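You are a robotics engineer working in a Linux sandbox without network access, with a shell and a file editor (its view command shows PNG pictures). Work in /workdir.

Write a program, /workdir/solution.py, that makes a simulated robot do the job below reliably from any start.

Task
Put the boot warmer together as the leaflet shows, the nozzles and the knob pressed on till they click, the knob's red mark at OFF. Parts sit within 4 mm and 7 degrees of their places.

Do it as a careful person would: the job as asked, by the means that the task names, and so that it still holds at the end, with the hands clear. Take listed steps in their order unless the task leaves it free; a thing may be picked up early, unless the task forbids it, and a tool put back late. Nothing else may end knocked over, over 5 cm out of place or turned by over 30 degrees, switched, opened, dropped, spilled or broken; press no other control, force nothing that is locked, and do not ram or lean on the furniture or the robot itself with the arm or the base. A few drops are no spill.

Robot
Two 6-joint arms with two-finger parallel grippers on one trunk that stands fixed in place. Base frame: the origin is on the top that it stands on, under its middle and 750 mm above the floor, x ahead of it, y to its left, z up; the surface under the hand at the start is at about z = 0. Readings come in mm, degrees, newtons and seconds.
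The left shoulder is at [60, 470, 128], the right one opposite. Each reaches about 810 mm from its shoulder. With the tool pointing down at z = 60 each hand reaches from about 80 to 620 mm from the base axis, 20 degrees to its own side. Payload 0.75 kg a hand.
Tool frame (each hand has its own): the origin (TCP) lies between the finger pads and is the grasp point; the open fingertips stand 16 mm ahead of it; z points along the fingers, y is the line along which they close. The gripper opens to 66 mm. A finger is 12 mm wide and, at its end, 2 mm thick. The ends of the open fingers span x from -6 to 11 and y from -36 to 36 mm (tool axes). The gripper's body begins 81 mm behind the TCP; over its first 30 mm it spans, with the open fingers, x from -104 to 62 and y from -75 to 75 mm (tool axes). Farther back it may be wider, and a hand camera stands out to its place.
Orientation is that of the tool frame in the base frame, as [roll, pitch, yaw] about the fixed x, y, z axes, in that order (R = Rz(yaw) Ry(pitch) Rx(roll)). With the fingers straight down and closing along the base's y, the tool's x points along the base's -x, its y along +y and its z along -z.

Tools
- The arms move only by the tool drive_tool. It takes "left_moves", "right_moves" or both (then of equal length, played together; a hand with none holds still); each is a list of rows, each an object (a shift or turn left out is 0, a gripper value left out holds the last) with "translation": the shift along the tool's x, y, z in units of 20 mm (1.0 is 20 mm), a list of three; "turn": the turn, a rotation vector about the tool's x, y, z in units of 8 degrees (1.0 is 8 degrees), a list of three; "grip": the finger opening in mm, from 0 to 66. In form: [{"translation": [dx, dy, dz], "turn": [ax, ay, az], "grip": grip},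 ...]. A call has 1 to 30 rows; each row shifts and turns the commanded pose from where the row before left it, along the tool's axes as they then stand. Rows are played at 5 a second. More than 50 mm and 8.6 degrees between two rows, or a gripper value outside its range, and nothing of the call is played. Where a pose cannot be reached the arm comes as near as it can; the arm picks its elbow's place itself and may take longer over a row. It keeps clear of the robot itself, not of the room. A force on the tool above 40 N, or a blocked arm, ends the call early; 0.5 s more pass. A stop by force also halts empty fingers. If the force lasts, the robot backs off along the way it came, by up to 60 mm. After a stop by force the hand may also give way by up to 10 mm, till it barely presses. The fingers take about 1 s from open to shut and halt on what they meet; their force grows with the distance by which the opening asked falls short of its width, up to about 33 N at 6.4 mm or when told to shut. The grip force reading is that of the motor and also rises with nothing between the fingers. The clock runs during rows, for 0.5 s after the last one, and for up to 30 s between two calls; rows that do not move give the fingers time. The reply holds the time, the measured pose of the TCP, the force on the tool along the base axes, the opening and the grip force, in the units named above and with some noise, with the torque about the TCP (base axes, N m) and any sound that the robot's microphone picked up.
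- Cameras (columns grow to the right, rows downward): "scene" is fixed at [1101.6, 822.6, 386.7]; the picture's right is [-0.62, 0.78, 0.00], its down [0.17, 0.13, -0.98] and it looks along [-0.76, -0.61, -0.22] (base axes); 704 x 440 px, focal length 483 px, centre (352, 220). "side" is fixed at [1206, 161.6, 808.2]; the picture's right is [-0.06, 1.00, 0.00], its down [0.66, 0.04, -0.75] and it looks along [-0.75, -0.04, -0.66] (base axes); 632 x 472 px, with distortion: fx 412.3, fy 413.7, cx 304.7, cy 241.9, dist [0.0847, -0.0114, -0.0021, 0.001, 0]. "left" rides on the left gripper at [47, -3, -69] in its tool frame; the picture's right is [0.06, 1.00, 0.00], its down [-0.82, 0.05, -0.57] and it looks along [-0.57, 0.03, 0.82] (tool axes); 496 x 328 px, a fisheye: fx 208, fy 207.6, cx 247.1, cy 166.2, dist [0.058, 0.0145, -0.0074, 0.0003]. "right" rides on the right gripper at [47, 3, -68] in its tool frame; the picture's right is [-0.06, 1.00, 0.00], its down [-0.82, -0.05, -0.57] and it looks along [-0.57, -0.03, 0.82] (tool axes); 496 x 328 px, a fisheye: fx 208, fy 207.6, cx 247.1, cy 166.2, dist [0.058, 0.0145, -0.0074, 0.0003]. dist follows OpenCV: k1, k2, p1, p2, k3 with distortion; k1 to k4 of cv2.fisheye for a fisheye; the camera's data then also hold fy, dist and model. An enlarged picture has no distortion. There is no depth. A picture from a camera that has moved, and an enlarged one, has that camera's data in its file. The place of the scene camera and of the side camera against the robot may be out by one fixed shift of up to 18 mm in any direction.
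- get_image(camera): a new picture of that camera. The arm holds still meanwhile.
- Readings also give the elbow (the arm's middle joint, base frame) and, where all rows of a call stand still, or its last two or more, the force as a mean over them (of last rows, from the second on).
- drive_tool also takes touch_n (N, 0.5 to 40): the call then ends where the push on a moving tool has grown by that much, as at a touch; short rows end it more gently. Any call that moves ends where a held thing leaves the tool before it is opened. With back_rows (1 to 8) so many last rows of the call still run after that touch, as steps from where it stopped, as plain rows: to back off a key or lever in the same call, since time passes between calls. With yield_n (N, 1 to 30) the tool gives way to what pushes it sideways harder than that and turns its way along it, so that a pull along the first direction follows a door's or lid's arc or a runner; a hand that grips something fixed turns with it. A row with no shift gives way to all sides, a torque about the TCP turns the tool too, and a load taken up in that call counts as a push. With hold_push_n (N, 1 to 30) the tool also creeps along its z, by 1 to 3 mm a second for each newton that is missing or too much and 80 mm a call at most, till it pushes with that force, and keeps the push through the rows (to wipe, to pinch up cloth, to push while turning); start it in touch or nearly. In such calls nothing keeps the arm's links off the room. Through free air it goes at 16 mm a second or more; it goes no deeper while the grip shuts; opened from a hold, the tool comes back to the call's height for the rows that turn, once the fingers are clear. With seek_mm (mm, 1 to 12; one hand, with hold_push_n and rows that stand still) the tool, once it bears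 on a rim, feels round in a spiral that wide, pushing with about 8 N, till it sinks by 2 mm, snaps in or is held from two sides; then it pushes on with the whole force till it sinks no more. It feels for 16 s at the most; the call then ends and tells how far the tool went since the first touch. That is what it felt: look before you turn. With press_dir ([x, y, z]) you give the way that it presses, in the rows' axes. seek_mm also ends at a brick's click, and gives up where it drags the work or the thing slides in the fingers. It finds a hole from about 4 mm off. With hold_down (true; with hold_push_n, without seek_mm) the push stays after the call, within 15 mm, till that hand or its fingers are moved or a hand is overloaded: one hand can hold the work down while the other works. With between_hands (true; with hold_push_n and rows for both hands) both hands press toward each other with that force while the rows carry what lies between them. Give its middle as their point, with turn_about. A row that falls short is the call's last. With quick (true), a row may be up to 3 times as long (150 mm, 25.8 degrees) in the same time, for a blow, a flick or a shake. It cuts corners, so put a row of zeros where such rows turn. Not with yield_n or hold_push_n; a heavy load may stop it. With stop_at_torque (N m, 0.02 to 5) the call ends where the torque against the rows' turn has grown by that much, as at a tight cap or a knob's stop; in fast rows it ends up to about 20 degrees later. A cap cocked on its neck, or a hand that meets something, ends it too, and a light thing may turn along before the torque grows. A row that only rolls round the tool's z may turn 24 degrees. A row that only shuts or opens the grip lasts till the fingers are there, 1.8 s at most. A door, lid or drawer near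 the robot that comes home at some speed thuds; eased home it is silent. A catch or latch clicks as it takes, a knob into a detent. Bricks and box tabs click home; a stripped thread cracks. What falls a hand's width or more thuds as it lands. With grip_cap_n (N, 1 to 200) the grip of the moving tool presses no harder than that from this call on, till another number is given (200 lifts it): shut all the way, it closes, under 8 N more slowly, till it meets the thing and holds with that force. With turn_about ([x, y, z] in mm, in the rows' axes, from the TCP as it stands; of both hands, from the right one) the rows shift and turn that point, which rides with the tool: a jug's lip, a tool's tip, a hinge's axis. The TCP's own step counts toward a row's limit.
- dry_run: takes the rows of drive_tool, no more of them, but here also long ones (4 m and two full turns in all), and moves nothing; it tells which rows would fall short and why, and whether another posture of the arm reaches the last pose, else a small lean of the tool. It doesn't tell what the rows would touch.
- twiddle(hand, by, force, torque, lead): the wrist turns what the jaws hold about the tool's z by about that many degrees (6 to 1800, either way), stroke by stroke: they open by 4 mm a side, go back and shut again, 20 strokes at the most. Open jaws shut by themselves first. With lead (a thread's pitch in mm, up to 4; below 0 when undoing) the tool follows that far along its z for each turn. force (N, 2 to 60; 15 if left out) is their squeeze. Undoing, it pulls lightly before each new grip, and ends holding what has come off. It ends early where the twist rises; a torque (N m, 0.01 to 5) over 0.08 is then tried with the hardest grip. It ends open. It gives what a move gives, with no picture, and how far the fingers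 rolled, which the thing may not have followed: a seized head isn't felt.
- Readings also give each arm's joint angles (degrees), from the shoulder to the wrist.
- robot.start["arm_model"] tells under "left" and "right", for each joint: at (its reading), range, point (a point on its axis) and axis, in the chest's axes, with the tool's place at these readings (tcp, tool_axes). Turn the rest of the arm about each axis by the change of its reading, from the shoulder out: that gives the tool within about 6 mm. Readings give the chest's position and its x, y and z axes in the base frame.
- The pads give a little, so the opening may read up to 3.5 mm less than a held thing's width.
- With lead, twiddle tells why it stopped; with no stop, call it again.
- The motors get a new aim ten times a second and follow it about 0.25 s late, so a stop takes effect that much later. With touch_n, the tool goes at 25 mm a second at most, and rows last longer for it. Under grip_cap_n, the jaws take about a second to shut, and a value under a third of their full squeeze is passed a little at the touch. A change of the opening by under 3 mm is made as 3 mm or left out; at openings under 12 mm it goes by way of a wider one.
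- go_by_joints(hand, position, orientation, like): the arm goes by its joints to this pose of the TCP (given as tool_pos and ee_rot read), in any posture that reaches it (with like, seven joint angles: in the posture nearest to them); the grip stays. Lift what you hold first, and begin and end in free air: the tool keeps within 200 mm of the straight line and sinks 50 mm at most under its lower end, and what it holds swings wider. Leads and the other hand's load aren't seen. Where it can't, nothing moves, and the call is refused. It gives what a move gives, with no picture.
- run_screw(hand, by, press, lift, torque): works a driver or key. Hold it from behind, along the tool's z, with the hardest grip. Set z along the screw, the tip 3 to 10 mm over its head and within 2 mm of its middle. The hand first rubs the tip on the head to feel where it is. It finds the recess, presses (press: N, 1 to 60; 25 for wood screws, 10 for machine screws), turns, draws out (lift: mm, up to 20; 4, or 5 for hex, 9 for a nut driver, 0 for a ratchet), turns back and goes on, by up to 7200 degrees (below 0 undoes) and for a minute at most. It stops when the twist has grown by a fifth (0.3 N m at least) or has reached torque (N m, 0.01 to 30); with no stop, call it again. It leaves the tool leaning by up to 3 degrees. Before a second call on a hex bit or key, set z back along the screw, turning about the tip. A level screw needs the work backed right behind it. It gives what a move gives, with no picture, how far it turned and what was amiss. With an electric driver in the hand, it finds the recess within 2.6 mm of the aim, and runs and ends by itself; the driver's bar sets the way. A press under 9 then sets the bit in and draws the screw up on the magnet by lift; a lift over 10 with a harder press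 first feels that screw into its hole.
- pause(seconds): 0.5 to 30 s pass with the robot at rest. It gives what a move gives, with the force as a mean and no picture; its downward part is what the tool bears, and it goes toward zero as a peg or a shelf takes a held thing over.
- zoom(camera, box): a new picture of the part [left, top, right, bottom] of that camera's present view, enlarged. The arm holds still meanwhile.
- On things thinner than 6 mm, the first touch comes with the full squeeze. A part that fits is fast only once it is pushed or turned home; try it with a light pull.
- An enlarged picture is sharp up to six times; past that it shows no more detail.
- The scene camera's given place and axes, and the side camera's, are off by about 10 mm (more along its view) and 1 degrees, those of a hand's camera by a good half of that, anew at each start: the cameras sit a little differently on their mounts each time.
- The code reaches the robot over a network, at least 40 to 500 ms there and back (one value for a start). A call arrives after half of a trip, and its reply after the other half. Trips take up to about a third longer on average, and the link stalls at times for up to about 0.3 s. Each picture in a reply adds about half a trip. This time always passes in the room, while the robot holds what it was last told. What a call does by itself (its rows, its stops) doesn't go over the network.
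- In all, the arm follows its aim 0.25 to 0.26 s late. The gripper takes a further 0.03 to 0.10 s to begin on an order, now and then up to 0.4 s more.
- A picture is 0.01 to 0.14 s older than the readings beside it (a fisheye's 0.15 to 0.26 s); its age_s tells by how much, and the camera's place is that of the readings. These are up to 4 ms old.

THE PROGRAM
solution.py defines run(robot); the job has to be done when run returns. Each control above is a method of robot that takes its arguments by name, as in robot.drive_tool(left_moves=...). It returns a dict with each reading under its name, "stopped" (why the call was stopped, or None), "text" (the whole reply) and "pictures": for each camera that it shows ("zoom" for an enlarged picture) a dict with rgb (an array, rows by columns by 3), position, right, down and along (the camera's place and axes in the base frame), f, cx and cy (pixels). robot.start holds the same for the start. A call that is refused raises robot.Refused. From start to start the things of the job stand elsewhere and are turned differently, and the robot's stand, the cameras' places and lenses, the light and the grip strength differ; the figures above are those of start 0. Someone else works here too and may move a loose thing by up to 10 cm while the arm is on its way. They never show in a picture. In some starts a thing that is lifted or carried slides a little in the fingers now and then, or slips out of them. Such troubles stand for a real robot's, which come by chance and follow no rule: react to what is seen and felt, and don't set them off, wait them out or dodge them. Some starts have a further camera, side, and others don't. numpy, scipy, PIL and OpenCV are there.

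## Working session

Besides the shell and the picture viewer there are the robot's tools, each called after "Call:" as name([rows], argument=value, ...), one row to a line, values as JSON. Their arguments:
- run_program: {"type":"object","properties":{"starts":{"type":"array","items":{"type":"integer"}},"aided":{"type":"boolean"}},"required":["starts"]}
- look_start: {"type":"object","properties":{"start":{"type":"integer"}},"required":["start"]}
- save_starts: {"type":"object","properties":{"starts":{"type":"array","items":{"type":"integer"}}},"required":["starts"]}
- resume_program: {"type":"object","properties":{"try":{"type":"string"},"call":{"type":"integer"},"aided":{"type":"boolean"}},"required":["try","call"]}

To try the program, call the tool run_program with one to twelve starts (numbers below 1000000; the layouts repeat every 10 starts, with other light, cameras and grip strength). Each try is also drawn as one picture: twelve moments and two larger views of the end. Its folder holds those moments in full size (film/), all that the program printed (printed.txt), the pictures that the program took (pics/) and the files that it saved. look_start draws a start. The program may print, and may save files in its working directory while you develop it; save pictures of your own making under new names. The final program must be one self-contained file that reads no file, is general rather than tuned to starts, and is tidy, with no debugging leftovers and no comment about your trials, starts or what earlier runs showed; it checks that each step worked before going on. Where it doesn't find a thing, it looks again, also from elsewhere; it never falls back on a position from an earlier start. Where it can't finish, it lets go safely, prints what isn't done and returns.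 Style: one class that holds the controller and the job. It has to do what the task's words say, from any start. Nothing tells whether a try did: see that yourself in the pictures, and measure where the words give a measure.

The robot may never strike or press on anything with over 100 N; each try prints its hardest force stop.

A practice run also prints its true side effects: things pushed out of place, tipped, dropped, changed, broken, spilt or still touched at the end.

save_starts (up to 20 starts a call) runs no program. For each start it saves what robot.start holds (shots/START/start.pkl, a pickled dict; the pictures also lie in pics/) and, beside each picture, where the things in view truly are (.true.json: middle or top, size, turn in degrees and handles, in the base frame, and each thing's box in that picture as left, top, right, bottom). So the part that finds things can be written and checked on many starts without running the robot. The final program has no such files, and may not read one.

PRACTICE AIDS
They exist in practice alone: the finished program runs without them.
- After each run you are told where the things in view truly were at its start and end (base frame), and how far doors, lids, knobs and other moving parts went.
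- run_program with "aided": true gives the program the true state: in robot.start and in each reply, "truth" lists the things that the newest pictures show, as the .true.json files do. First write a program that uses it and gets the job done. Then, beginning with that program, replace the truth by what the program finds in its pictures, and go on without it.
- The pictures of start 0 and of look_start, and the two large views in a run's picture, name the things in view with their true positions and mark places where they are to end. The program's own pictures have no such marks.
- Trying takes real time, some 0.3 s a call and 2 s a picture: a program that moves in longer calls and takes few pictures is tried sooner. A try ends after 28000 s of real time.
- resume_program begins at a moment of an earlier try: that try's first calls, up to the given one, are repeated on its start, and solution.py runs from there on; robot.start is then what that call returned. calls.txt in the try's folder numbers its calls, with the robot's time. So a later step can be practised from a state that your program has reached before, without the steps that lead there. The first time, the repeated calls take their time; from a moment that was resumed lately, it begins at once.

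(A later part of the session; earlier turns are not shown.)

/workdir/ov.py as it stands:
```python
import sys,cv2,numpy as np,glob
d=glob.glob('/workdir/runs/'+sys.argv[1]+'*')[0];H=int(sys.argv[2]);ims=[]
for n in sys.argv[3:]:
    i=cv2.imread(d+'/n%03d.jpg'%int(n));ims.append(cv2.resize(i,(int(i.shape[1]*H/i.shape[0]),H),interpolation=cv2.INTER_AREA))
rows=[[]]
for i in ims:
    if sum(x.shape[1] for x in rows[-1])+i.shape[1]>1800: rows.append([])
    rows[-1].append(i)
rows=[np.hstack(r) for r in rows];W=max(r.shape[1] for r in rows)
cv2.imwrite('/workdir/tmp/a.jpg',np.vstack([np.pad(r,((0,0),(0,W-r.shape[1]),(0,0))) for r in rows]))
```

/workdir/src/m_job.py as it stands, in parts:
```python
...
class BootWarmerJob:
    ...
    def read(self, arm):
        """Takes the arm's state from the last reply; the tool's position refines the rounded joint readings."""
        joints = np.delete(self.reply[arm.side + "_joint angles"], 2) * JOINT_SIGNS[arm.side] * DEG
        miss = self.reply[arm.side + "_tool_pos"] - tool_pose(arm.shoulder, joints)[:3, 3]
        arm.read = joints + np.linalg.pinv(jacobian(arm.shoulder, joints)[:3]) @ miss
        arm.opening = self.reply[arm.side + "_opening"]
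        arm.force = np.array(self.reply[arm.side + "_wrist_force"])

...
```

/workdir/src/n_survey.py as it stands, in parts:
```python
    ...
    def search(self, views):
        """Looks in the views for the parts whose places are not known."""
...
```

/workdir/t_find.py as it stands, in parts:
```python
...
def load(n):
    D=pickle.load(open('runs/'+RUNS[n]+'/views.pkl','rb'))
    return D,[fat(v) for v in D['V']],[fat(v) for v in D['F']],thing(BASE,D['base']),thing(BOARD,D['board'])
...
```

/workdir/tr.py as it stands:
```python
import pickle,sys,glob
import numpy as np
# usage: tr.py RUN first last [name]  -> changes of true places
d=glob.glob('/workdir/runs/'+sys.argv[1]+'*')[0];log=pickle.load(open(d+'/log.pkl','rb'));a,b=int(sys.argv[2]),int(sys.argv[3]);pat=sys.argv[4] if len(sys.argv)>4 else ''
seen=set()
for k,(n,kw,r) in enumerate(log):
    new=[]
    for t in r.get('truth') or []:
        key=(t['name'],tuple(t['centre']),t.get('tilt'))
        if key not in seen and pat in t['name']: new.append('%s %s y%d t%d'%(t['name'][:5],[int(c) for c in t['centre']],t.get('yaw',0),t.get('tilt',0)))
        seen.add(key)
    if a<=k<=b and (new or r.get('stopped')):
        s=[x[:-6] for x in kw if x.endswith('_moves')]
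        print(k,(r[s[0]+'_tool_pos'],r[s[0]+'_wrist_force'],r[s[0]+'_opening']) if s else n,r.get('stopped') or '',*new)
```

```bash
cd /workdir && cat > st.py <<'EOF'
import glob,re,sys
for d in sorted(glob.glob('/workdir/runs/0*')):
    if d.split('/')[-1][:3] < sys.argv[1]: continue
    try: L=open(d+'/dev.txt').read().split('\n')
    except: continue
    cur=None;out=[]
    for l in L:
        w=l.split()
        if len(w)<3: continue
        if w[2]=='plan':
            m=re.search(r'tilt(\d+)( flip)?',l)
            cur=[w[3][:5]+(' t%s%s'%(m.group(1),'f' if m.group(2) else '') if m else '')];out.append(cur)
        elif cur is None: continue
        elif w[2] in('hold','joint','hand','pick','seated'):
            s=w[2][0]+w[2][1]+w[4][1:]
            if w[2]=='hold':
                v=re.findall(r'\[([^\]]*)\]',l);a=[abs(float(x)) for x in v[0].split()];b=[abs(float(x)) for x in v[1].split()]
                if max(a)>2.5 or max(b)>3: s+='(%.0f,%.0f)'%(max(a),max(b))
            cur.append(s)
        elif w[2]=='entry' or (w[2]=='push' and (w[3] in('3','7') or 'snap' in l)):
            v=re.findall(r'\[([^\]]*)\]',l)[0].split();cur.append(('E' if w[2]=='entry' else 'p'+w[3]+':')+'%.0f'%float(v[2])+('!' if 'snap' in l else ''))
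        elif w[2]=='TROUBLE': cur.append('TROUBLE')
    print(d.split('/')[-1])
    for c in out:
        if any(x.startswith('jo') for x in c): print('  ',' '.join(c))
EOF
python3 st.py 017
```

```text
017_start12
   knob t15 pi.73 ho.68 ho.77 ha.53 jo.58 ho.78 ha.55 jo.54 p16:-1! se.63
   short t35 pi.71 ho.72 ho.80 ha.64 jo.65 ho.79 ha.67 jo.61 se.67
   short t45 pi.75 ho.68 ho.72 ha.73 jo.63 ho.70 ha.70 jo.66 se.60
   mitte t35 pi.87 ho.85 ho.85 ha.60 jo.70 ho.84 ha.66 jo.77 p24:-1! se.82
   mitte t55 pi.82 ho.82 ho.84 ha.63 jo.70 ho.85 ha.61 jo.74 p16:-0! se.70
   long t45 pi.77 ho.77 ho.92 ha.70 jo.79 ho.93 ha.70 jo.80 se.66
   long t55 pi.77 ho.70 ho.88(3,0) ha.73 jo.74 ho.87 ha.73 jo.81 se.70
   boot t45 pi.77 ho.69 ho.75 ha.64 jo.68 ho.79 ha.66 jo.74 p20:-1! se.66
   boot t45 pi.79 ho.78 ho.85 ha.71 jo.71 ho.85 ha.70 jo.67 p24:-0! se.70
019_start12
020_start12
021_start3
   knob t15 pi.70 ho.72 ho.86 ha.68 jo.52 ho.81 ha.66 jo.57 E4 p3:5 p7:1 p22:-1! se.59
   short t45 pi.69 ho.56 ho.64 ha.72 jo.58 ho.64 ha.70 jo.65 E12 p3:2 p7:2 se.68
   short t45 pi.64 ho.61 ho.70 ha.59 jo.54 ho.66 ha.60 jo.60 E8 p3:0 p7:0 se.69
   mitte t45 pi.85 ho.84 ho.82 ha.66 jo.77 ho.84 ha.69 jo.82 E12 p3:6 p7:5 p22:-1! se.92
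   mitte t85 pi.68 ho.75 ho.76 ha.61 jo.71 ho.75 ha.62 jo.72 E12 p3:6 p7:6 p18:-1! se.81
   long t55 pi.70 ho.66 ho.86 ha.61 jo.67 ho.85 ha.65 jo.81 E11 p3:1 p7:1 se.77
   long t55 pi.72 ho.82 ho.94 ha.70 jo.73 ho.92 ha.68 jo.75 E15 p3:4 p7:2 se.70
   boot t55 pi.74 ho.69 ho.72 ha.57 jo.70 ho.68 ha.59 jo.70 E12 p3:6 p7:5 p26:-0! se.75
   boot t45 pi.79 ho.78 ho.82 ha.65 jo.65 ho.81 ha.62 jo.72 E7 p3:5 p7:5 p18:-0! se.84
021_start6
   knob t25 pi.65 ho.61 ho.90 ha.60 jo.58 ho.86 ha.59 jo.60 E1 p3:1 p7:1 p22:-0! se.66
   short t45 pi.72 ho.73 ho.72 ha.78 jo.65 ho.72 ha.78 jo.63 E9 p3:1 p7:1 se.63
   short t45 pi.65 ho.53 ho.57 ha.56 jo.62 ho.59 ha.54 jo.61 E8 p3:1 p7:1 se.61
   mitte t55 pi.81 ho.91 ho.87 ha.69 jo.77 ho.89 ha.68 jo.81 E12 p3:7 p7:6 p22:-0! se.92
   mitte t75 pi.66 ho.67 ho.73 ha.68 jo.66 ho.75 ha.68 jo.68 E13 p3:6 p7:6 p18:0! se.85
   long t45 pi.75 ho.84 ho.90 ha.76 jo.66 ho.93 ha.76 jo.74 E11 p3:1 p7:1 se.71
   long t25 pi.64 ho.58 ho.80 ha.64 jo.73 ho.85 ha.63 jo.75 E12 p3:1 p7:1 se.78
   boot t45 pi.83 ho.81 ho.86 ha.70 jo.70 ho.86 ha.67 jo.76 E13 p3:6 p7:6 p18:0! se.83
021_start7
   knob t25 pi.72 ho.72 ho.80 ha.67 jo.41 ho.76 ha.68 jo.43 E2 p3:1 p7:1 p22:-0! se.65
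   short t25 pi.64 ho.59 ho.83 ha.60 jo.55 ho.84 ha.61 jo.56 E13 p3:2 p7:1 se.66
   short t35 pi.75 ho.68 ho.67 ha.70 jo.59 ho.70 ha.67 jo.62 E10 p3:2 p7:2 se.68
   mitte t95 pi.77 ho.86 ho.86 ha.54 jo.64 ho.71 ha.46 jo.68 E13 p3:7 p7:6 p22:0! se.90
   mitte t45 pi.87 ho.80 ho.80 ha.71 jo.68 ho.81 ha.79 jo.72 E10 p3:6 p7:5 p18:-0! se.85
   long t45 pi.76 ho.69 ho.88 ha.67 jo.59 ho.88 ha.70 jo.59 E11 p3:2 p7:2 se.71
   long t35 pi.79 ho.58(3,2) ho.93(3,2) ha.73 jo.75 ho.95 ha.73 jo.71 E9 p3:1 p7:1 se.70
   boot t55 pi.78 ho.78 ho.71 ha.55 jo.69 ho.71 ha.49 jo.66 E8 p3:5 p7:5 p22:-0! se.83
022_start16
   knob t15 pi.65 ho.72 ho.83 ha.59 jo.49 ho.83 ha.61 jo.57 E3 p3:2 p7:2 p15:0! se.66
   short t45 pi.76 ho.72 ho.73 ha.80 jo.71 ho.73 ha.78 jo.74 E16 p3:2 p7:1 se.68
   short t45 pi.74 ho.72 ho.66 ha.56 jo.55 ho.65 ha.52 jo.62 E11 p3:1 p7:1 se.69
   mitte t55 pi.80 ho.87 ho.85 ha.71 jo.67 ho.83 ha.70 jo.62 E12 p3:6 p7:5 p22:-0! se.85
   mitte t55 pi.86 ho.91 ho.85 ha.71 jo.66 ho.84 ha.56 jo.67 E13 p3:8 p7:7 p22:-0! se.86
   long t45 pi.84 ho.81 ho.91 ha.69 jo.69 ho.93 ha.70 jo.70 E10 p3:1 p7:1 se.80
   long t45 pi.81 ho.78 ho.87 ha.64 jo.76 ho.86 ha.65 jo.72 E7 p3:1 p7:1 se.82
   boot t45 pi.82 ho.85 ho.85 ha.72 jo.65 ho.87 ha.77 jo.74 E12 p3:6 p7:6 p26:-0! se.82
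   boot t105 pi.67 ho.71 ho.49(3,16) ha.62 jo.32 ho.41(5,5) ha.68 jo.33 E14 p3:14 p7:14 se.18 se.19 se.24 TROUBLE TROUBLE TROUBLE TROUBLE TROUBLE
022_start5
   knob t25 pi.74 ho.73 ho.81 ha.61 jo.53 ho.77 ha.63 jo.52 E2 p3:2 p7:2 p18:0! se.66
   short t45 pi.65 ho.64 ho.67 ha.69 jo.58 ho.66 ha.69 jo.63 E13 p3:2 p7:2 se.71
   short t55 pi.63 ho.60 ho.73 ha.59 jo.59 ho.73 ha.58 jo.58 E8 p3:1 p7:1 se.75
   mitte t55 pi.82 ho.80 ho.76 ha.70 jo.71 ho.74 ha.64 jo.70 E11 p3:8 p7:6 p18:-0! se.88
   mitte t45 pi.83 ho.70 ho.84 ha.62 jo.67 ho.83 ha.62 jo.71 E10 p3:6 p7:5 p18:0! se.90
   long t25 pi.68 ho.67 ho.86 ha.67 jo.78 ho.85 ha.68 jo.79 E7 p3:1 p7:1 se.78
   long t75 pi.76 ho.73 ho.84 ha.67 jo.83 ho.86 ha.64 jo.78 E10 p3:2 p7:1 se.85
   boot t45 pi.71 ho.76 ho.70 ha.53 jo.68 ho.71 ha.50 jo.68 E11 p3:6 p7:6 p18:2! se.89
   boot t55 pi.82 ho.70 ho.71 ha.59 jo.67 ho.73 ha.59 jo.61 E12 p3:7 p7:6 p18:0! se.88
022_start7
   knob t25 pi.71 ho.71 ho.79 ha.68 jo.40 ho.82 ha.69 jo.40 E1 p3:1 p7:1 p18:-1! se.67
   short t25 pi.63 ho.52 ho.84 ha.60 jo.56 ho.85 ha.61 jo.65 E7 p3:1 p7:1 se.66
   short t35 pi.76 ho.68 ho.68 ha.68 jo.59 ho.70 ha.70 jo.59 E8 p3:2 p7:2 se.69
   mitte t65 pi.87 ho.84 ho.81 ha.70 jo.68 ho.83 ha.68 jo.66 E20 ho.83 ha.71 jo.66 ho.83 ha.71 jo.69 E11 p3:8 p7:6 p22:-0! se.86
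   mitte t55 pi.82 ho.89 ho.90 ha.66 jo.70 ho.88 ha.64 jo.68 E12 p3:6 p7:6 p18:0! se.83
   long t45 pi.73 ho.75 ho.89 ha.67 jo.67 ho.88 ha.68 jo.62 E9 p3:2 p7:2 se.72
   long t45 pi.75 ho.72(3,0) ho.92 ha.72 jo.73 ho.93 ha.73 jo.77 E15 p3:5 p7:2 se.75
   boot t55 pi.85 ho.79 ho.84 ha.57 jo.70 ho.83 ha.56 jo.74 E12 p3:7 p7:7 p22:0! se.87
   boot t45 pi.78 ho.83 ho.74 ha.60 jo.68 ho.77 ha.66 jo.69 E13 p3:6 p7:5 p18:0! se.83
```

```bash
cd /workdir && grep -B14 -A12 TROUBLE runs/022_start7/dev.txt | cut -c1-200; echo; grep -B8 -A14 TROUBLE runs/022_start5/dev.txt | cut -c1-200; cat runs/022_start5/printed.txt | tail -5;  cat runs/022_start7/printed.txt | tail -5
```

```text
176 458 joint score 0.59 n530 moved [ 0.62  1.77 -0.63] [-1.58  0.55 -0.01] vs seat [-1.05 -0.68 28.06] lean [0.23 0.46] #35
181 470 above off [-0.23  0.2  28.11] [ 0.16 -0.23 -0.18] F [-0.5 -3.1 -1.8] op 30.8
182 473 entry off [-0.15  0.08  8.47] [ 0.06  0.29 -0.32] F [-1.1 -2.6 -2.3] op 30.8 
184 477 push 3 off [0.03 1.   1.87] [0.49 0.01 0.05] F [0.7 0.9 1.6] op 30.8 
185 478 push 7 off [0.03 1.   1.77] [0.48 0.01 0.05] F [-0.1 -0.4  4.6] op 30.8 
189 484 seated score 0.69 n258 moved [0.71 0.85 0.36] [ 0.15 -0.45  0.  ] vs seat [ 1.49 -0.08  0.35] lean [-0.43  0.2 ] #38
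189 484 plan mitten nozzle m-4.1 at [ 357. -206.   19.]L right seat tilt95 z18 b3 sk0 op61 q[  42.   20.  104.   -7.   59. -101.]
191 494 pick score 0.78 n354 moved [0.58 2.6  0.96] [-0.35 -0.5   0.14] #39
194 504 soft (38.3, 7.7)
195 506 soft (38.3, 7.2)
196 508 firm (38.1, 30.2)
196 508 grip off [-0.46  0.44 -0.52] [ 0.02 -0.02 -0.1 ] F [ 1.1  1.2 -0.5] op 38.1
198 511 hold score 0.84 n385 moved [-0.2   0.22 -0.58] [ 0.06  0.06 -0.02] #40
202 526 hold score 0.85 n195 moved [ 0.04 -1.39 -0.68] [ 0.33 -0.07  0.01] #41
202 526 TROUBLE the place for the mitten nozzle is not to be seen
204 530 rest (array([ 175.48, -306.95,   18.43]), array([ 0.49,  0.85, -0.18]))
207 544 hold score 0.80 n373 moved [ 0.57  0.07 -1.24] [-0.23  0.03 -0.17] #42
210 551 push 3 off [-0.31  0.39  0.37] [0.15 0.33 0.32] F [ 2.3  1.6 -0.6] op 38.1 
214 557 rested score 0.75 n347
223 580 track base 1.0 score 0.58 n1240
223 580 track board 0.8 score 0.72 n988
223 580 track leaflet 0.4 score 0.82 n354
223 580 stock [('mitte', 1.53), ('mitte', 1.58), ('knob', 1.45), ('boot ', 1.41), ('short', 1.21), ('short', 1.15), ('long ', 1.29), ('long ', 1.16), ('boot ', 1.34)]
223 580 plan mitten nozzle m-2.4 at [ 177. -311.   19.]L right seat tilt65 z18 b3 sk0 op61 q[ 50.   9. 131.   2.  77. -16.]
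226 595 pick score 0.87 n164 moved [ 2.4   1.21 -0.69] [-0.1   0.17  0.63] #43
232 610 soft (39.4, 8.5)
233 612 soft (39.4, 8.1)

344 886 push 18 off [-0.25 -0.46  0.3 ] [ 0.03 -0.35 -0.09] F [ 2.8 -0.6 21.3] op 39.8 heard: snap
348 892 seated score 0.90 n148 moved [ 2.64 -1.11  1.05] [0.17 0.24 0.  ] vs seat [ 1.83 -1.94  1.07] lean [ 0.15 -0.26] #73
348 892 plan long tube m-1.1 at [ 208. -126.   92.] right seat tilt35 z75 b0 sk0 op52 q[ 50.   3. 123.  45.  50. -98.]
352 912 pick score 0.67 n124 moved [-0.23  5.83  1.26] [-0.11 -0.04 -0.  ] #74
355 923 soft (0.0, 14.7)
356 925 soft (0.0, 14.7)
357 926 firm (0.0, 14.8)
357 926 grip off [-0.88  0.67 -0.42] [0.16 0.29 0.28] F [0.2 0.3 0.3] op 0.0
357 926 TROUBLE the fingers did not close on the long tube
369 955 track base 0.8 score 0.61 n1238
369 955 track board 0.6 score 0.79 n995
369 955 track leaflet 0.8 score 0.72 n277
369 955 stock [('boot ', 1.57), ('knob', 1.47), ('boot ', 1.47), ('mitte', 1.64), ('mitte', 1.77), ('long ', 0.39), ('short', 1.02), ('long ', 1.4), ('short', 1.1)]
369 955 plan long tube m-1.6 at [374. 308.  84.] left seat tilt25 z75 b0 sk0 op52 q[-18.  -3. 129. -26.  39.  60.]
374 994 pick score 0.68 n137 moved [-0.07  0.28 -0.87] [-0.13 -0.35 -0.  ] #75
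383 1012 soft (31.5, 6.6)
384 1014 soft (31.5, 6.3)
385 1015 firm (31.0, 31.1)
385 1015 grip off [ 0.38 -0.37  1.92] [-0.26 -0.22  0.05] F [ 0.4 -0.3  8.7] op 31.0
387 1018 hold score 0.67 n71 moved [ 0.96 -0.98  0.74] [ 0.03  0.2  -0.01] #76
391 1029 hold score 0.86 n83 moved [-0.11  0.28  0.3 ] [ 0.5   0.17 -0.01] #77
391 1029 hand score 0.67 n299 vs seat [ 0.21 -0.55 37.  ] lean [-0.5 -0.3] #78
393 1029 joint score 0.78 n295 moved [-0.12 -0.75 -1.42] [-0.06 -0.08 -0.  ] vs seat [-0.39 -1.14 35.58] lean [-0.51 -0.2 ] #79
setback: the fingers did not close on the long tube
undone [] cpu 191
setback: the place for the mitten nozzle is not to be seen
undone [] cpu 134
```

```bash
cd /workdir && python3 tr.py 022_start5 0 375 long | tail -12; python3 tr.py 022_start16 0 475 boot | tail -12; python3 ov.py 022_start7 500 40 41; cp tmp/a.jpg tmp/b.jpg; python3 ov.py 022_start5 500 74; python3 -c "
import cv2,numpy as np
a=cv2.imread('/workdir/tmp/a.jpg');b=cv2.imread('/workdir/tmp/b.jpg');cv2.imwrite('/workdir/tmp/a.jpg',np.hstack([b,a]))"; ls runs/022_start7/pics | head -5; ls runs/022_start7/pics | wc -l
```

```text
0 start  long  [204, -120, 92] y143 t0 long  [567, 233, 92] y53 t0
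165 ([569.1, 232.9, 125.8], [2.6, -1.3, 2.3], 31.0)  long  [567, 234, 92] y53 t0
167 ([569.5, 233.7, 125.6], [0.9, 0.1, -0.6], 30.2)  long  [568, 234, 92] y53 t0
168 ([570.1, 234.1, 163.4], [1.7, -0.9, -0.7], 30.2)  long  [568, 234, 129] y53 t0
170 ([367.2, 312.0, 147.3], [0.9, -0.4, -0.3], 30.2)  long  [366, 312, 114] y33 t0
172 ([366.8, 311.6, 129.3], [0.2, -0.2, 0.7], 30.2)  long  [366, 312, 96] y33 t0
173 ([367.1, 311.5, 115.7], [0.4, -0.9, 0.7], 30.2)  long  [366, 312, 83] y33 t1
174 ([367.2, 311.2, 115.5], [0.4, 0.3, 6.6], 30.2)  long  [367, 312, 83] y33 t0
176 ([367.3, 311.6, 115.8], [0.3, 0.2, -0.3], 52.2)  long  [366, 313, 83] y33 t0
354 ([200.9, -119.2, 81.4], [-1.1, -1.1, -0.1], 52.2)  long  [199, -115, 92] y143 t5
355 ([200.0, -118.6, 81.5], [0.4, 0.1, 0.6], 0.0)  long  [134, -56, 24] y31 t96
263 ([114.6, 292.9, 267.8], [0.5, -1.2, -1.0], 2.5)  boot  [132, 259, 153] y21 t2
264 ([28.3, 258.4, 270.4], [1.5, 1.2, -2.4], 2.5)  boot  [24, 220, 154] y-12 t2
265 ([28.1, 259.5, 247.3], [-0.7, 2.0, 2.1], 2.5)  boot  [23, 219, 133] y-12 t0
299 ([699.9, 145.8, 37.9], [-1.7, 0.4, 0.0], 50.2)  boot  [711, 148, 24] y-17 t90
302 ([698.9, 147.2, 69.8], [6.0, -2.9, -1.0], 49.3)  boot  [710, 149, 56] y-17 t90
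304 ([393.9, 206.5, 164.0], [3.8, -1.1, -0.6], 49.3)  boot  [403, 210, 149] y-82 t98
305 ([335.6, 205.6, 73.1], [-1.9, 0.4, -1.6], 49.3)  boot  [343, 208, 57] y-90 t90
307 ([336.7, 207.0, 56.4], [-1.9, 0.8, -1.0], 49.3)  boot  [344, 210, 41] y-90 t90
308 ([336.1, 206.8, 40.3], [-0.9, 1.1, -1.1], 49.3)  boot  [343, 210, 25] y-89 t89
309 ([336.5, 206.7, 40.3], [1.8, -0.8, 3.0], 49.3)  boot  [343, 210, 25] y-90 t90
310 ([336.6, 206.7, 40.4], [-1.0, 0.8, -0.6], 49.3)  boot  [344, 210, 25] y-90 t90
311 ([336.8, 206.8, 40.7], [0.5, 1.2, -0.5], 66.0)  boot  [343, 211, 25] y-90 t90
000_left.json
000_left.png
000_right.json
000_right.png
000_scene.json
278
```

View /workdir/tmp/a.jpg

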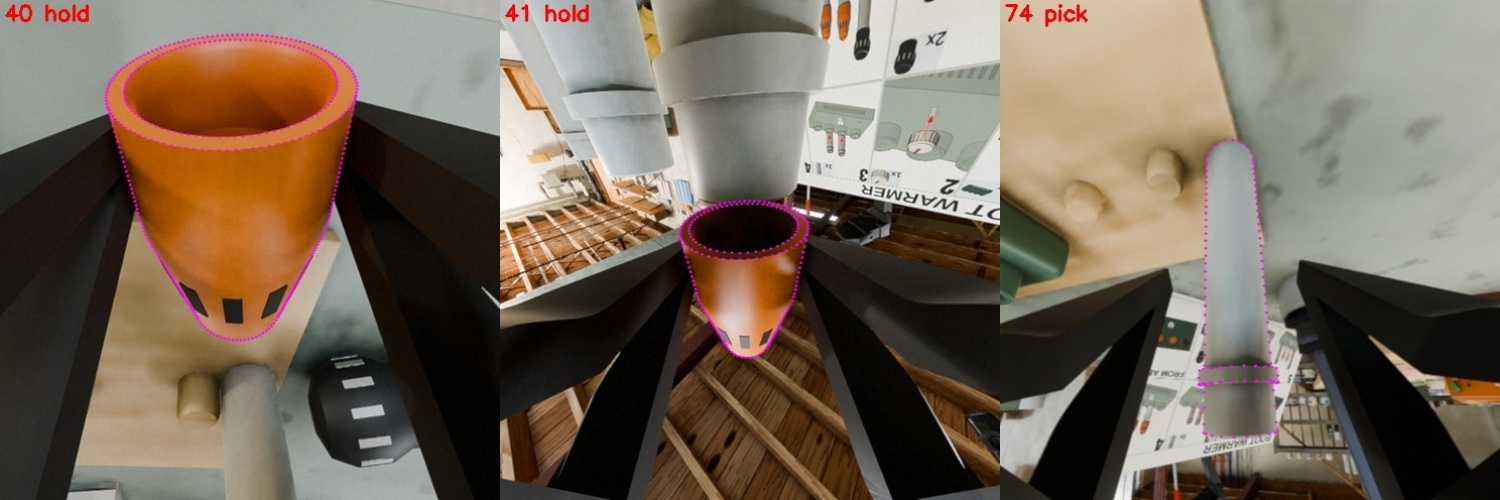

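```bash
cd /workdir && python3 - <<'EOF'
import pickle,numpy as np
np.set_printoptions(precision=1,suppress=True,linewidth=200)
log=pickle.load(open('runs/022_start5/log.pkl','rb'))
for k in range(347,358):
    n,kw,r=log[k]
    print(k,n,{a:(len(b) if isinstance(b,list) and a.endswith('moves') else b) for a,b in kw.items()},r.get('right_tool_pos'),r.get('right_ee_rot'),r.get('right_wrist_force'),r.get('right_opening'),[(t['centre'],t.get('tilt')) for t in r.get('truth') or [] if 'long' in t['name'] and t['centre'][1]<0], [l for l in r['text'].split('\n') if 'heard' in l])
EOF
cat src/c_arm.py | sed -n 1,179p
```

```text
347 drive_tool {'left_moves': 11} [375.3, -468.5, 395.3] [179.6, 31.0, 179.1] [-0.3, -0.3, 0.3] 60.2 [([204.0, -120.0, 92.0], 0)] []
348 zoom {'camera': 'scene', 'box': [420, 159, 502, 241]} None None None None [([204.0, -120.0, 92.0], 0)] []
349 drive_tool {'left_moves': 23} [375.3, -468.5, 395.3] [179.6, 31.1, 179.1] [0.0, -0.2, -0.6] 60.2 [([204.0, -120.0, 92.0], 0)] []
350 drive_tool {'right_moves': 30} [238.4, -201.9, 160.2] [158.7, 28.3, -93.7] [0.1, 0.4, 1.5] 52.2 [([204.0, -120.0, 92.0], 0)] []
351 drive_tool {'right_moves': 9} [220.4, -151.0, 127.6] [179.0, 34.1, -60.2] [1.4, 1.3, 0.4] 52.2 [([204.0, -120.0, 92.0], 0)] []
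352 zoom {'camera': 'right', 'box': [102, 0, 409, 269]} None None None None [([204.0, -120.0, 92.0], 0)] []
353 drive_tool {'right_moves': 9} [207.5, -132.2, 103.0] [178.7, 34.1, -60.1] [-1.0, -0.7, -0.8] 52.2 [([204.0, -120.0, 92.0], 0)] []
354 drive_tool {'right_moves': 9} [200.9, -119.2, 81.4] [178.2, 34.4, -60.4] [-1.1, -1.1, -0.1] 52.2 [([199.0, -115.0, 92.0], 5)] []
355 drive_tool {'right_moves': 5, 'grip_cap_n': 6} [200.0, -118.6, 81.5] [178.4, 34.4, -60.1] [0.4, 0.1, 0.6] 0.0 [([134.0, -56.0, 24.0], 96)] []
356 drive_tool {'right_moves': 5, 'grip_cap_n': 6} [199.9, -118.8, 81.4] [178.3, 34.4, -60.1] [0.2, 0.0, 0.7] 0.0 [([134.0, -56.0, 24.0], 96)] []
357 drive_tool {'right_moves': 4, 'grip_cap_n': 200} [199.9, -118.8, 81.4] [178.3, 34.4, -60.1] [0.2, 0.3, 0.3] 0.0 [([134.0, -56.0, 24.0], 96)] []


# ---------------------------------------------------------------- the arm

ELBOW = np.array([59.5, 0.0, 300.0])
FOREARM, HAND, OPEN = 300.0, 199.8, 66.0
JOINT_LOW = np.array([-120, -98, 27, -166, 11, -166]) * DEG
JOINT_HIGH = np.array([120, 67, 165, 166, 120, 166]) * DEG
JOINT_SIGNS = {"left": np.array([-1, 1, 1, -1, 1, -1]), "right": np.ones(6)}
LEVERS = np.array([520, 520, 400, 170, 200, 130])
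STIFFNESS = np.array([130.0, 190.0, 330.0, 60.0, 130.0, 30.0]) * 1000
ROCKING = np.array([1.2, 2.2, -1.6, 1.5, 1.5, 1.5]) * DEG
LENS = np.array([47.0, 0.0, -68.0])
SIGHT = 18 * DEG
FINGER = np.array([[(x, y, z) for x in xs for y in ys] for z, xs, ys in
                   ((16, (-1.9, 8.3), (0, 0.9)), (-48, (-25.7, 21.4), (6.6, 29)), (-70, (-25.7, 21.4), (6.6, 29)))])
HAND_BLOCKS = [corners((-32, 32), (-75, 75), (-95, -70)), corners((-30, 24), (-22, 22), (-200, -95)),
               corners((40, 62), (-9, 9), (-92, -66)),
               np.array([(x, y, z) for x, z in ((-103, -100), (-118, -126), (-57, -126), (-70, -153))
                         for y in (-22, 22)], float),
               np.array([(x, y, z) for x, z in ((-30, -90), (-30, -115), (-80, -112), (-64, -140))
                         for y in (-22, 22)], float)]
UPPER_ARM_SKIN = np.vstack([corners((10,), (-20, 20), range(130, 250, 9)),
                            [(x, y, 238 + 0.62 * x) for x in range(20, 81, 12) for y in (-42, 42)]])
ELBOW_SKIN = corners((20,), (-50, 50), range(-12, 80, 15))
FOREARM_SPINE, FOREARM_RADII = corners((0,), (0,), range(90, 301, 30)), np.array([25, 25, 25, 30, 36, 36, 36, 36])
UPPER_ARM_SOLID = hull(corners((-35, 60), (-35, 35), (0, 335)))
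FOREARM_SOLID = hull(corners((-35, 35), (-35, 35), (-30, 330)))
HAND_SOLIDS = [hull(block) for block in HAND_BLOCKS]


def links(shoulder, q):
    """The poses of upper arm, forearm and tool at joint angles q (..., 6)."""
    swivel = about(2, q[..., 0])
    upper, fore = swivel @ about(1, q[..., 1]), swivel @ about(1, q[..., 1] + q[..., 2])
    elbow = shoulder + upper @ ELBOW
    tool = fore @ about(2, q[..., 3]) @ about(1, q[..., 4]) @ about(2, q[..., 5])
    return pose(upper, shoulder), pose(fore, elbow), pose(tool, elbow + FOREARM * fore[..., 2] + HAND * tool[..., 2])


def tool_pose(shoulder, q):
    return links(shoulder, q)[2]


def posture(shoulder, tool):
    """The joint angles (elbow up, wrist bent down) for tool poses; out of reach, the arm is stretched."""
    wrist = tool[..., :3, 3] - HAND * tool[..., :3, 2] - shoulder
    upper, slant = np.linalg.norm(ELBOW), np.arctan2(ELBOW[0], ELBOW[2])
    bend = np.arccos(np.clip(((wrist ** 2).sum(-1) - upper ** 2 - FOREARM ** 2) / (2 * upper * FOREARM), -1, 1))
    swivel = np.arctan2(wrist[..., 1], wrist[..., 0])
    lift = (np.arctan2(np.hypot(wrist[..., 0], wrist[..., 1]), wrist[..., 2]) - slant
            - np.arctan2(FOREARM * np.sin(bend), upper + FOREARM * np.cos(bend)))
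    rest = np.swapaxes(about(2, swivel) @ about(1, lift + bend + slant), -1, -2) @ tool[..., :3, :3]
    return np.stack([swivel, lift, bend + slant, np.arctan2(rest[..., 1, 2], rest[..., 0, 2]),
                     np.arccos(np.clip(rest[..., 2, 2], -1, 1)), np.arctan2(rest[..., 2, 1], -rest[..., 2, 0])], -1)


def leeway(q):
    """How far, in degrees, the tightest joint is from the end of its working range."""
    return np.minimum(q - JOINT_LOW, JOINT_HIGH - q).min(-1) / DEG


def jacobian(shoulder, q):
    here = tool_pose(shoulder, q)
    return np.array([gap(here, there) for there in tool_pose(shoulder, q + 1e-5 * np.eye(6))]).T / 1e-5


def block_skin(block, step):
    """Points on the faces of a six-sided block, given by its eight corners."""
    block = np.reshape(block, (2, 2, 2, 3))
    spans = [np.linalg.norm(np.diff(block, axis=k), axis=-1).max() for k in range(3)]
    grid = corners(*[np.linspace(0, 1, int(span / step) + 2) for span in spans])
    grid = grid[((grid == 0) | (grid == 1)).any(1)]
    u, v, w = (np.c_[1 - g, g] for g in grid.T)
    return np.einsum("ni,nj,nk,ijkc->nc", u, v, w, block)


def finger_skin():
    neck = FINGER[0] + 0.4 * (FINGER[1] - FINGER[0])
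    return np.vstack([block_skin([FINGER[0], neck], 11), block_skin([neck, FINGER[1]], 19),
                      block_skin(FINGER[1:], 24)])


FINGER_SKIN = np.unique(finger_skin(), axis=0)
BODY_SKIN = np.vstack([block_skin(block, 24) for block in HAND_BLOCKS])


def both_fingers(points, opening):
    one = points + (0, opening / 2, 0)
    return one, one * (1, -1, 1)


def hand_skin(opening):
    return np.vstack(both_fingers(FINGER_SKIN, opening) + (BODY_SKIN,))


def fingers_model(opening):
    fingers = both_fingers(FINGER, opening)
    return shape(lines=[line for f in fingers for line in [(f[0, 0], f[0, 2]), *zip(f[0], f[1])]],
                 solids=[hull(f.reshape(-1, 3)) for f in fingers])


def arm_solids(shoulder, q, opening):
    upper, fore, tool = links(shoulder, q)
    return [placed(UPPER_ARM_SOLID, upper), placed(FOREARM_SOLID, fore)] + \
        [placed(solid, tool) for solid in HAND_SOLIDS + fingers_model(opening).solids]


def arm_room(shoulder, q, skin, solids, limit=60.0, table=True):
    """The least distance of the arm, with these points in its tool frame, from the solids and the table.

    Near the shoulder and the elbow the arm strays less, so there a distance counts for more."""
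    upper, fore, tool = links(shoulder, q)
    points = carry(tool, skin)
    inner = np.concatenate([carry(upper, UPPER_ARM_SKIN), carry(fore, ELBOW_SKIN)], -2)
    room = np.min([clearance(solids, points, limit).min(-1), 2 * clearance(solids, inner, limit / 2).min(-1),
                   (clearance(solids, carry(fore, FOREARM_SPINE), limit + 36) - FOREARM_RADII).min(-1)], axis=0)
    return np.minimum(room, points[..., 2].min(-1)) if table else room


def pointing(heading, tilt, roll=0.0):
    """Tool axes with the fingers tilted from straight down toward the heading, the camera underneath."""
    return about(2, heading) @ about(1, np.pi - tilt) @ about(2, roll)


def friction(shoulder, q):
    """For each joint, the middle and half the width of the band in which its aim leaves it at rest."""
    _, fore, tool = links(shoulder, q)
    out = unit((fore[:3, 3] + FOREARM * fore[:3, 2] - shoulder) * (1, 1, 0))
    weight = tool[:3, 3] - 120 * tool[:3, 2]
    from_shoulder, from_elbow = (weight - shoulder) @ out / 450, (weight - fore[:3, 3]) @ out / 320
    return (np.array([0, -1.1 * from_shoulder, -0.42 * from_elbow, 0, 0, 0]) * DEG,
            np.array([0.12, 0.15 + 0.8 * from_shoulder, 0.1 + 0.25 * from_elbow, 0.15, 0.28, 0.25]) * DEG)


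def travel(a, b):
    """Roughly how far, in mm, the hand's parts move between two postures."""
    return np.linalg.norm((a - b) * LEVERS, axis=-1)


def between(a, b, step, eased=False):
    share = np.linspace(0, 1, int(travel(a, b) / step) + 2)[1:, None]
    return a + (b - a) * ((1 - np.cos(np.pi * share)) / 2 if eased else share)


def find_route(shoulder, start, goal, skin, solids, margin):
    """Postures that lead from start to goal with the margin all round, less only near a tight end."""
    ends = np.array([start, goal])
    end_room = arm_room(shoulder, ends, skin, solids) - 1.5

    def clear(q):
        allowed = (end_room + 0.15 * travel(q[:, None], ends)).min(1)
        return arm_room(shoulder, q, skin, solids) >= np.minimum(margin, allowed)

    rng = np.random.default_rng(0)
    lifts = shift(np.outer((40, 90, 150, 230), UP))[:, None] @ tool_pose(shoulder, ends)
    nodes = np.vstack([ends, posture(shoulder, lifts).reshape(-1, 6)])
    for extra in (0, 40, 120):
        mixed = start + rng.uniform(-0.1, 1.1, (extra, 1)) * (goal - start)
        more = mixed + rng.normal(size=(extra, 6)) * (10, 10, 14, 20, 15, 20) * DEG - (0, 14 * DEG, 0, 0, 0, 0)
        others = np.vstack([nodes[2:], more])
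        others = others[leeway(others) > 0]
        nodes = np.vstack([ends, others[clear(others)]])
        cost, checked = travel(nodes[:, None], nodes) + 40, set()
        for _ in range(400):
            before = dijkstra(cost, indices=0, return_predecessors=True)[1]
            if before[1] < 0:
                break
            way = [1]
            while way[0]:
                way.insert(0, before[way[0]])
            for a, b in zip(way, way[1:]):
                if (a, b) not in checked and not clear(between(nodes[a], nodes[b], 16)).all():
                    cost[a, b] = cost[b, a] = 0
                    break
                checked.add((a, b))
            else:
                return nodes[way]
    return None
```

```bash
cd /workdir && cp -r src old/src_v21 && cat x_log.py build.py && ls runs/022_start16/pics | sed -n '200,215p' && cat runs/022_start16/pics/$(ls runs/022_start16/pics | grep zoom.json | sed -n 100p) | head -c 600; grep -n "^54[0-9]\|^ *54[0-9]" runs/022_start16/calls.txt | cut -c1-200; sed -n 60,130p src/a_geom.py
```

```text
import pickle,time
np.set_printoptions(precision=2,suppress=True,linewidth=170)
class Spy:
    def __init__(s,rb): s.rb=rb;s.start=rb.start;s.Refused=rb.Refused;s.log=[('start',{},rb.start)];s.truth=rb.start.get('truth')
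    def __getattr__(s,name):
        def call(**kw):
            r=getattr(s.rb,name)(**kw);s.log.append((name,kw,r));return r
        return call
    def save(s):
        pickle.dump(s.log,open('log.pkl','wb'))
def slim(v):
    d={k:x for k,x in vars(v).items() if k not in('layers','maps')};return Record(**d)
import sys,glob
s=''.join(open(f).read() for f in sorted(glob.glob('/workdir/src/*.py')))
for f in sys.argv[1:]: s+='\n\n'+open(f).read()
open('/workdir/solution.py','w').write(s)
465_zoom.png
477_zoom.json
477_zoom.png
482_zoom.json
482_zoom.png
490_zoom.json
490_zoom.png
494_zoom.json
494_zoom.png
495_zoom.json
495_zoom.png
496_zoom.json
496_zoom.png
503_zoom.json
503_zoom.png
504_zoom.json
{"position": [521.9, 215.1, 183.6], "right": [0.935, -0.3473, -0.0724], "down": [0.006, -0.1887, 0.982], "along": [-0.3548, -0.9185, -0.1743], "f": 308.1, "cx": 270.0, "cy": 420.0, "age_s": 0.242}540:540 1163.0 s zoom
541:541 1170.5 s drive_tool
542:542 1174.3 s drive_tool
543:543 1176.1 s drive_tool
544:544 1176.1 s zoom
545:545 1176.6 s zoom
546:546 1176.8 s zoom
547:547 1178.8 s drive_tool
548:548 1180.6 s drive_tool
549:549 1181.9 s drive_tool

def carry(m, points):
    """Points (n, 3) moved by one pose or by a stack of poses."""
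    return np.asarray(points) @ np.swapaxes(m[..., :3, :3], -1, -2) + m[..., None, :3, 3]


def twist(step, pivot):
    """The rigid motion(s) that turn by step[3:] about the pivot and shift it by step[:3]."""
    rotation = turn(step[..., 3:])
    return pose(rotation, pivot + step[..., :3] - rotation @ pivot)


def gap(a, b):
    """The shift and turn, in base axes, that lead from pose a to pose b."""
    return np.r_[b[:3, 3] - a[:3, 3], turn_of(b[:3, :3] @ a[:3, :3].T)]


def distance(a, b):
    """Roughly how far, in mm, the parts of a large thing are apart at two poses."""
    return np.linalg.norm(gap(a, b) * (1, 1, 1, 150, 150, 150))


def swing(a, b):
    """The smallest rotation that takes direction a to direction b."""
    normal = np.cross(a, b)
    size = np.linalg.norm(normal)
    if size < 1e-9:
        normal = np.cross(a, np.eye(3)[np.argmin(abs(np.asarray(a)))])
    return turn(unit(normal) * np.arctan2(size, np.dot(a, b)))


# ---------------------------------------------------------------- shapes

def hull(points):
    """A convex solid: its face planes and a ball around it."""
    points = np.asarray(points, float)
    middle = (points.min(0) + points.max(0)) / 2
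    planes = ConvexHull(points).equations
    _, keep = np.unique(planes[:, :3].round(2) + 0.0, axis=0, return_index=True)
    return Record(planes=planes[keep], middle=middle, reach=np.linalg.norm(points - middle, axis=1).max())


def corners(xs, ys, zs):
    return np.array([(x, y, z) for x in xs for y in ys for z in zs], float)


def rings(profile, count=16, at=(0, 0, 0)):
    """Points on the circles (radius, height) of a profile."""
    a = np.arange(count) * 2 * np.pi / count
    return np.vstack([np.c_[r * np.cos(a), r * np.sin(a), np.full(count, z)] for r, z in profile]) + at


def placed(solid, m):
    normals = solid.planes[:, :3] @ m[:3, :3].T
    return Record(planes=np.c_[normals, solid.planes[:, 3] - normals @ m[:3, 3]],
                  middle=m[:3, :3] @ solid.middle + m[:3, 3], reach=solid.reach)


def shape(lathes=(), lines=(), solids=(), **more):
    """A model: turned surfaces (pose, profile), straight edges and convex solids."""
    return Record(lathes=[(m, np.array(p, float)) for m, p in lathes],
                  lines=np.array(lines, float).reshape(-1, 2, 3), solids=list(solids), **more)


def clearance(solids, points, limit=60.0):
    """The distance of each point from the nearest solid (below 0 inside), at most the limit."""
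    flat = points.reshape(-1, 3)
    out = np.full(len(flat), limit)
    for solid in solids:
        near = np.flatnonzero(((flat - solid.middle) ** 2).sum(1) < (solid.reach + limit) ** 2)
        if len(near):
```

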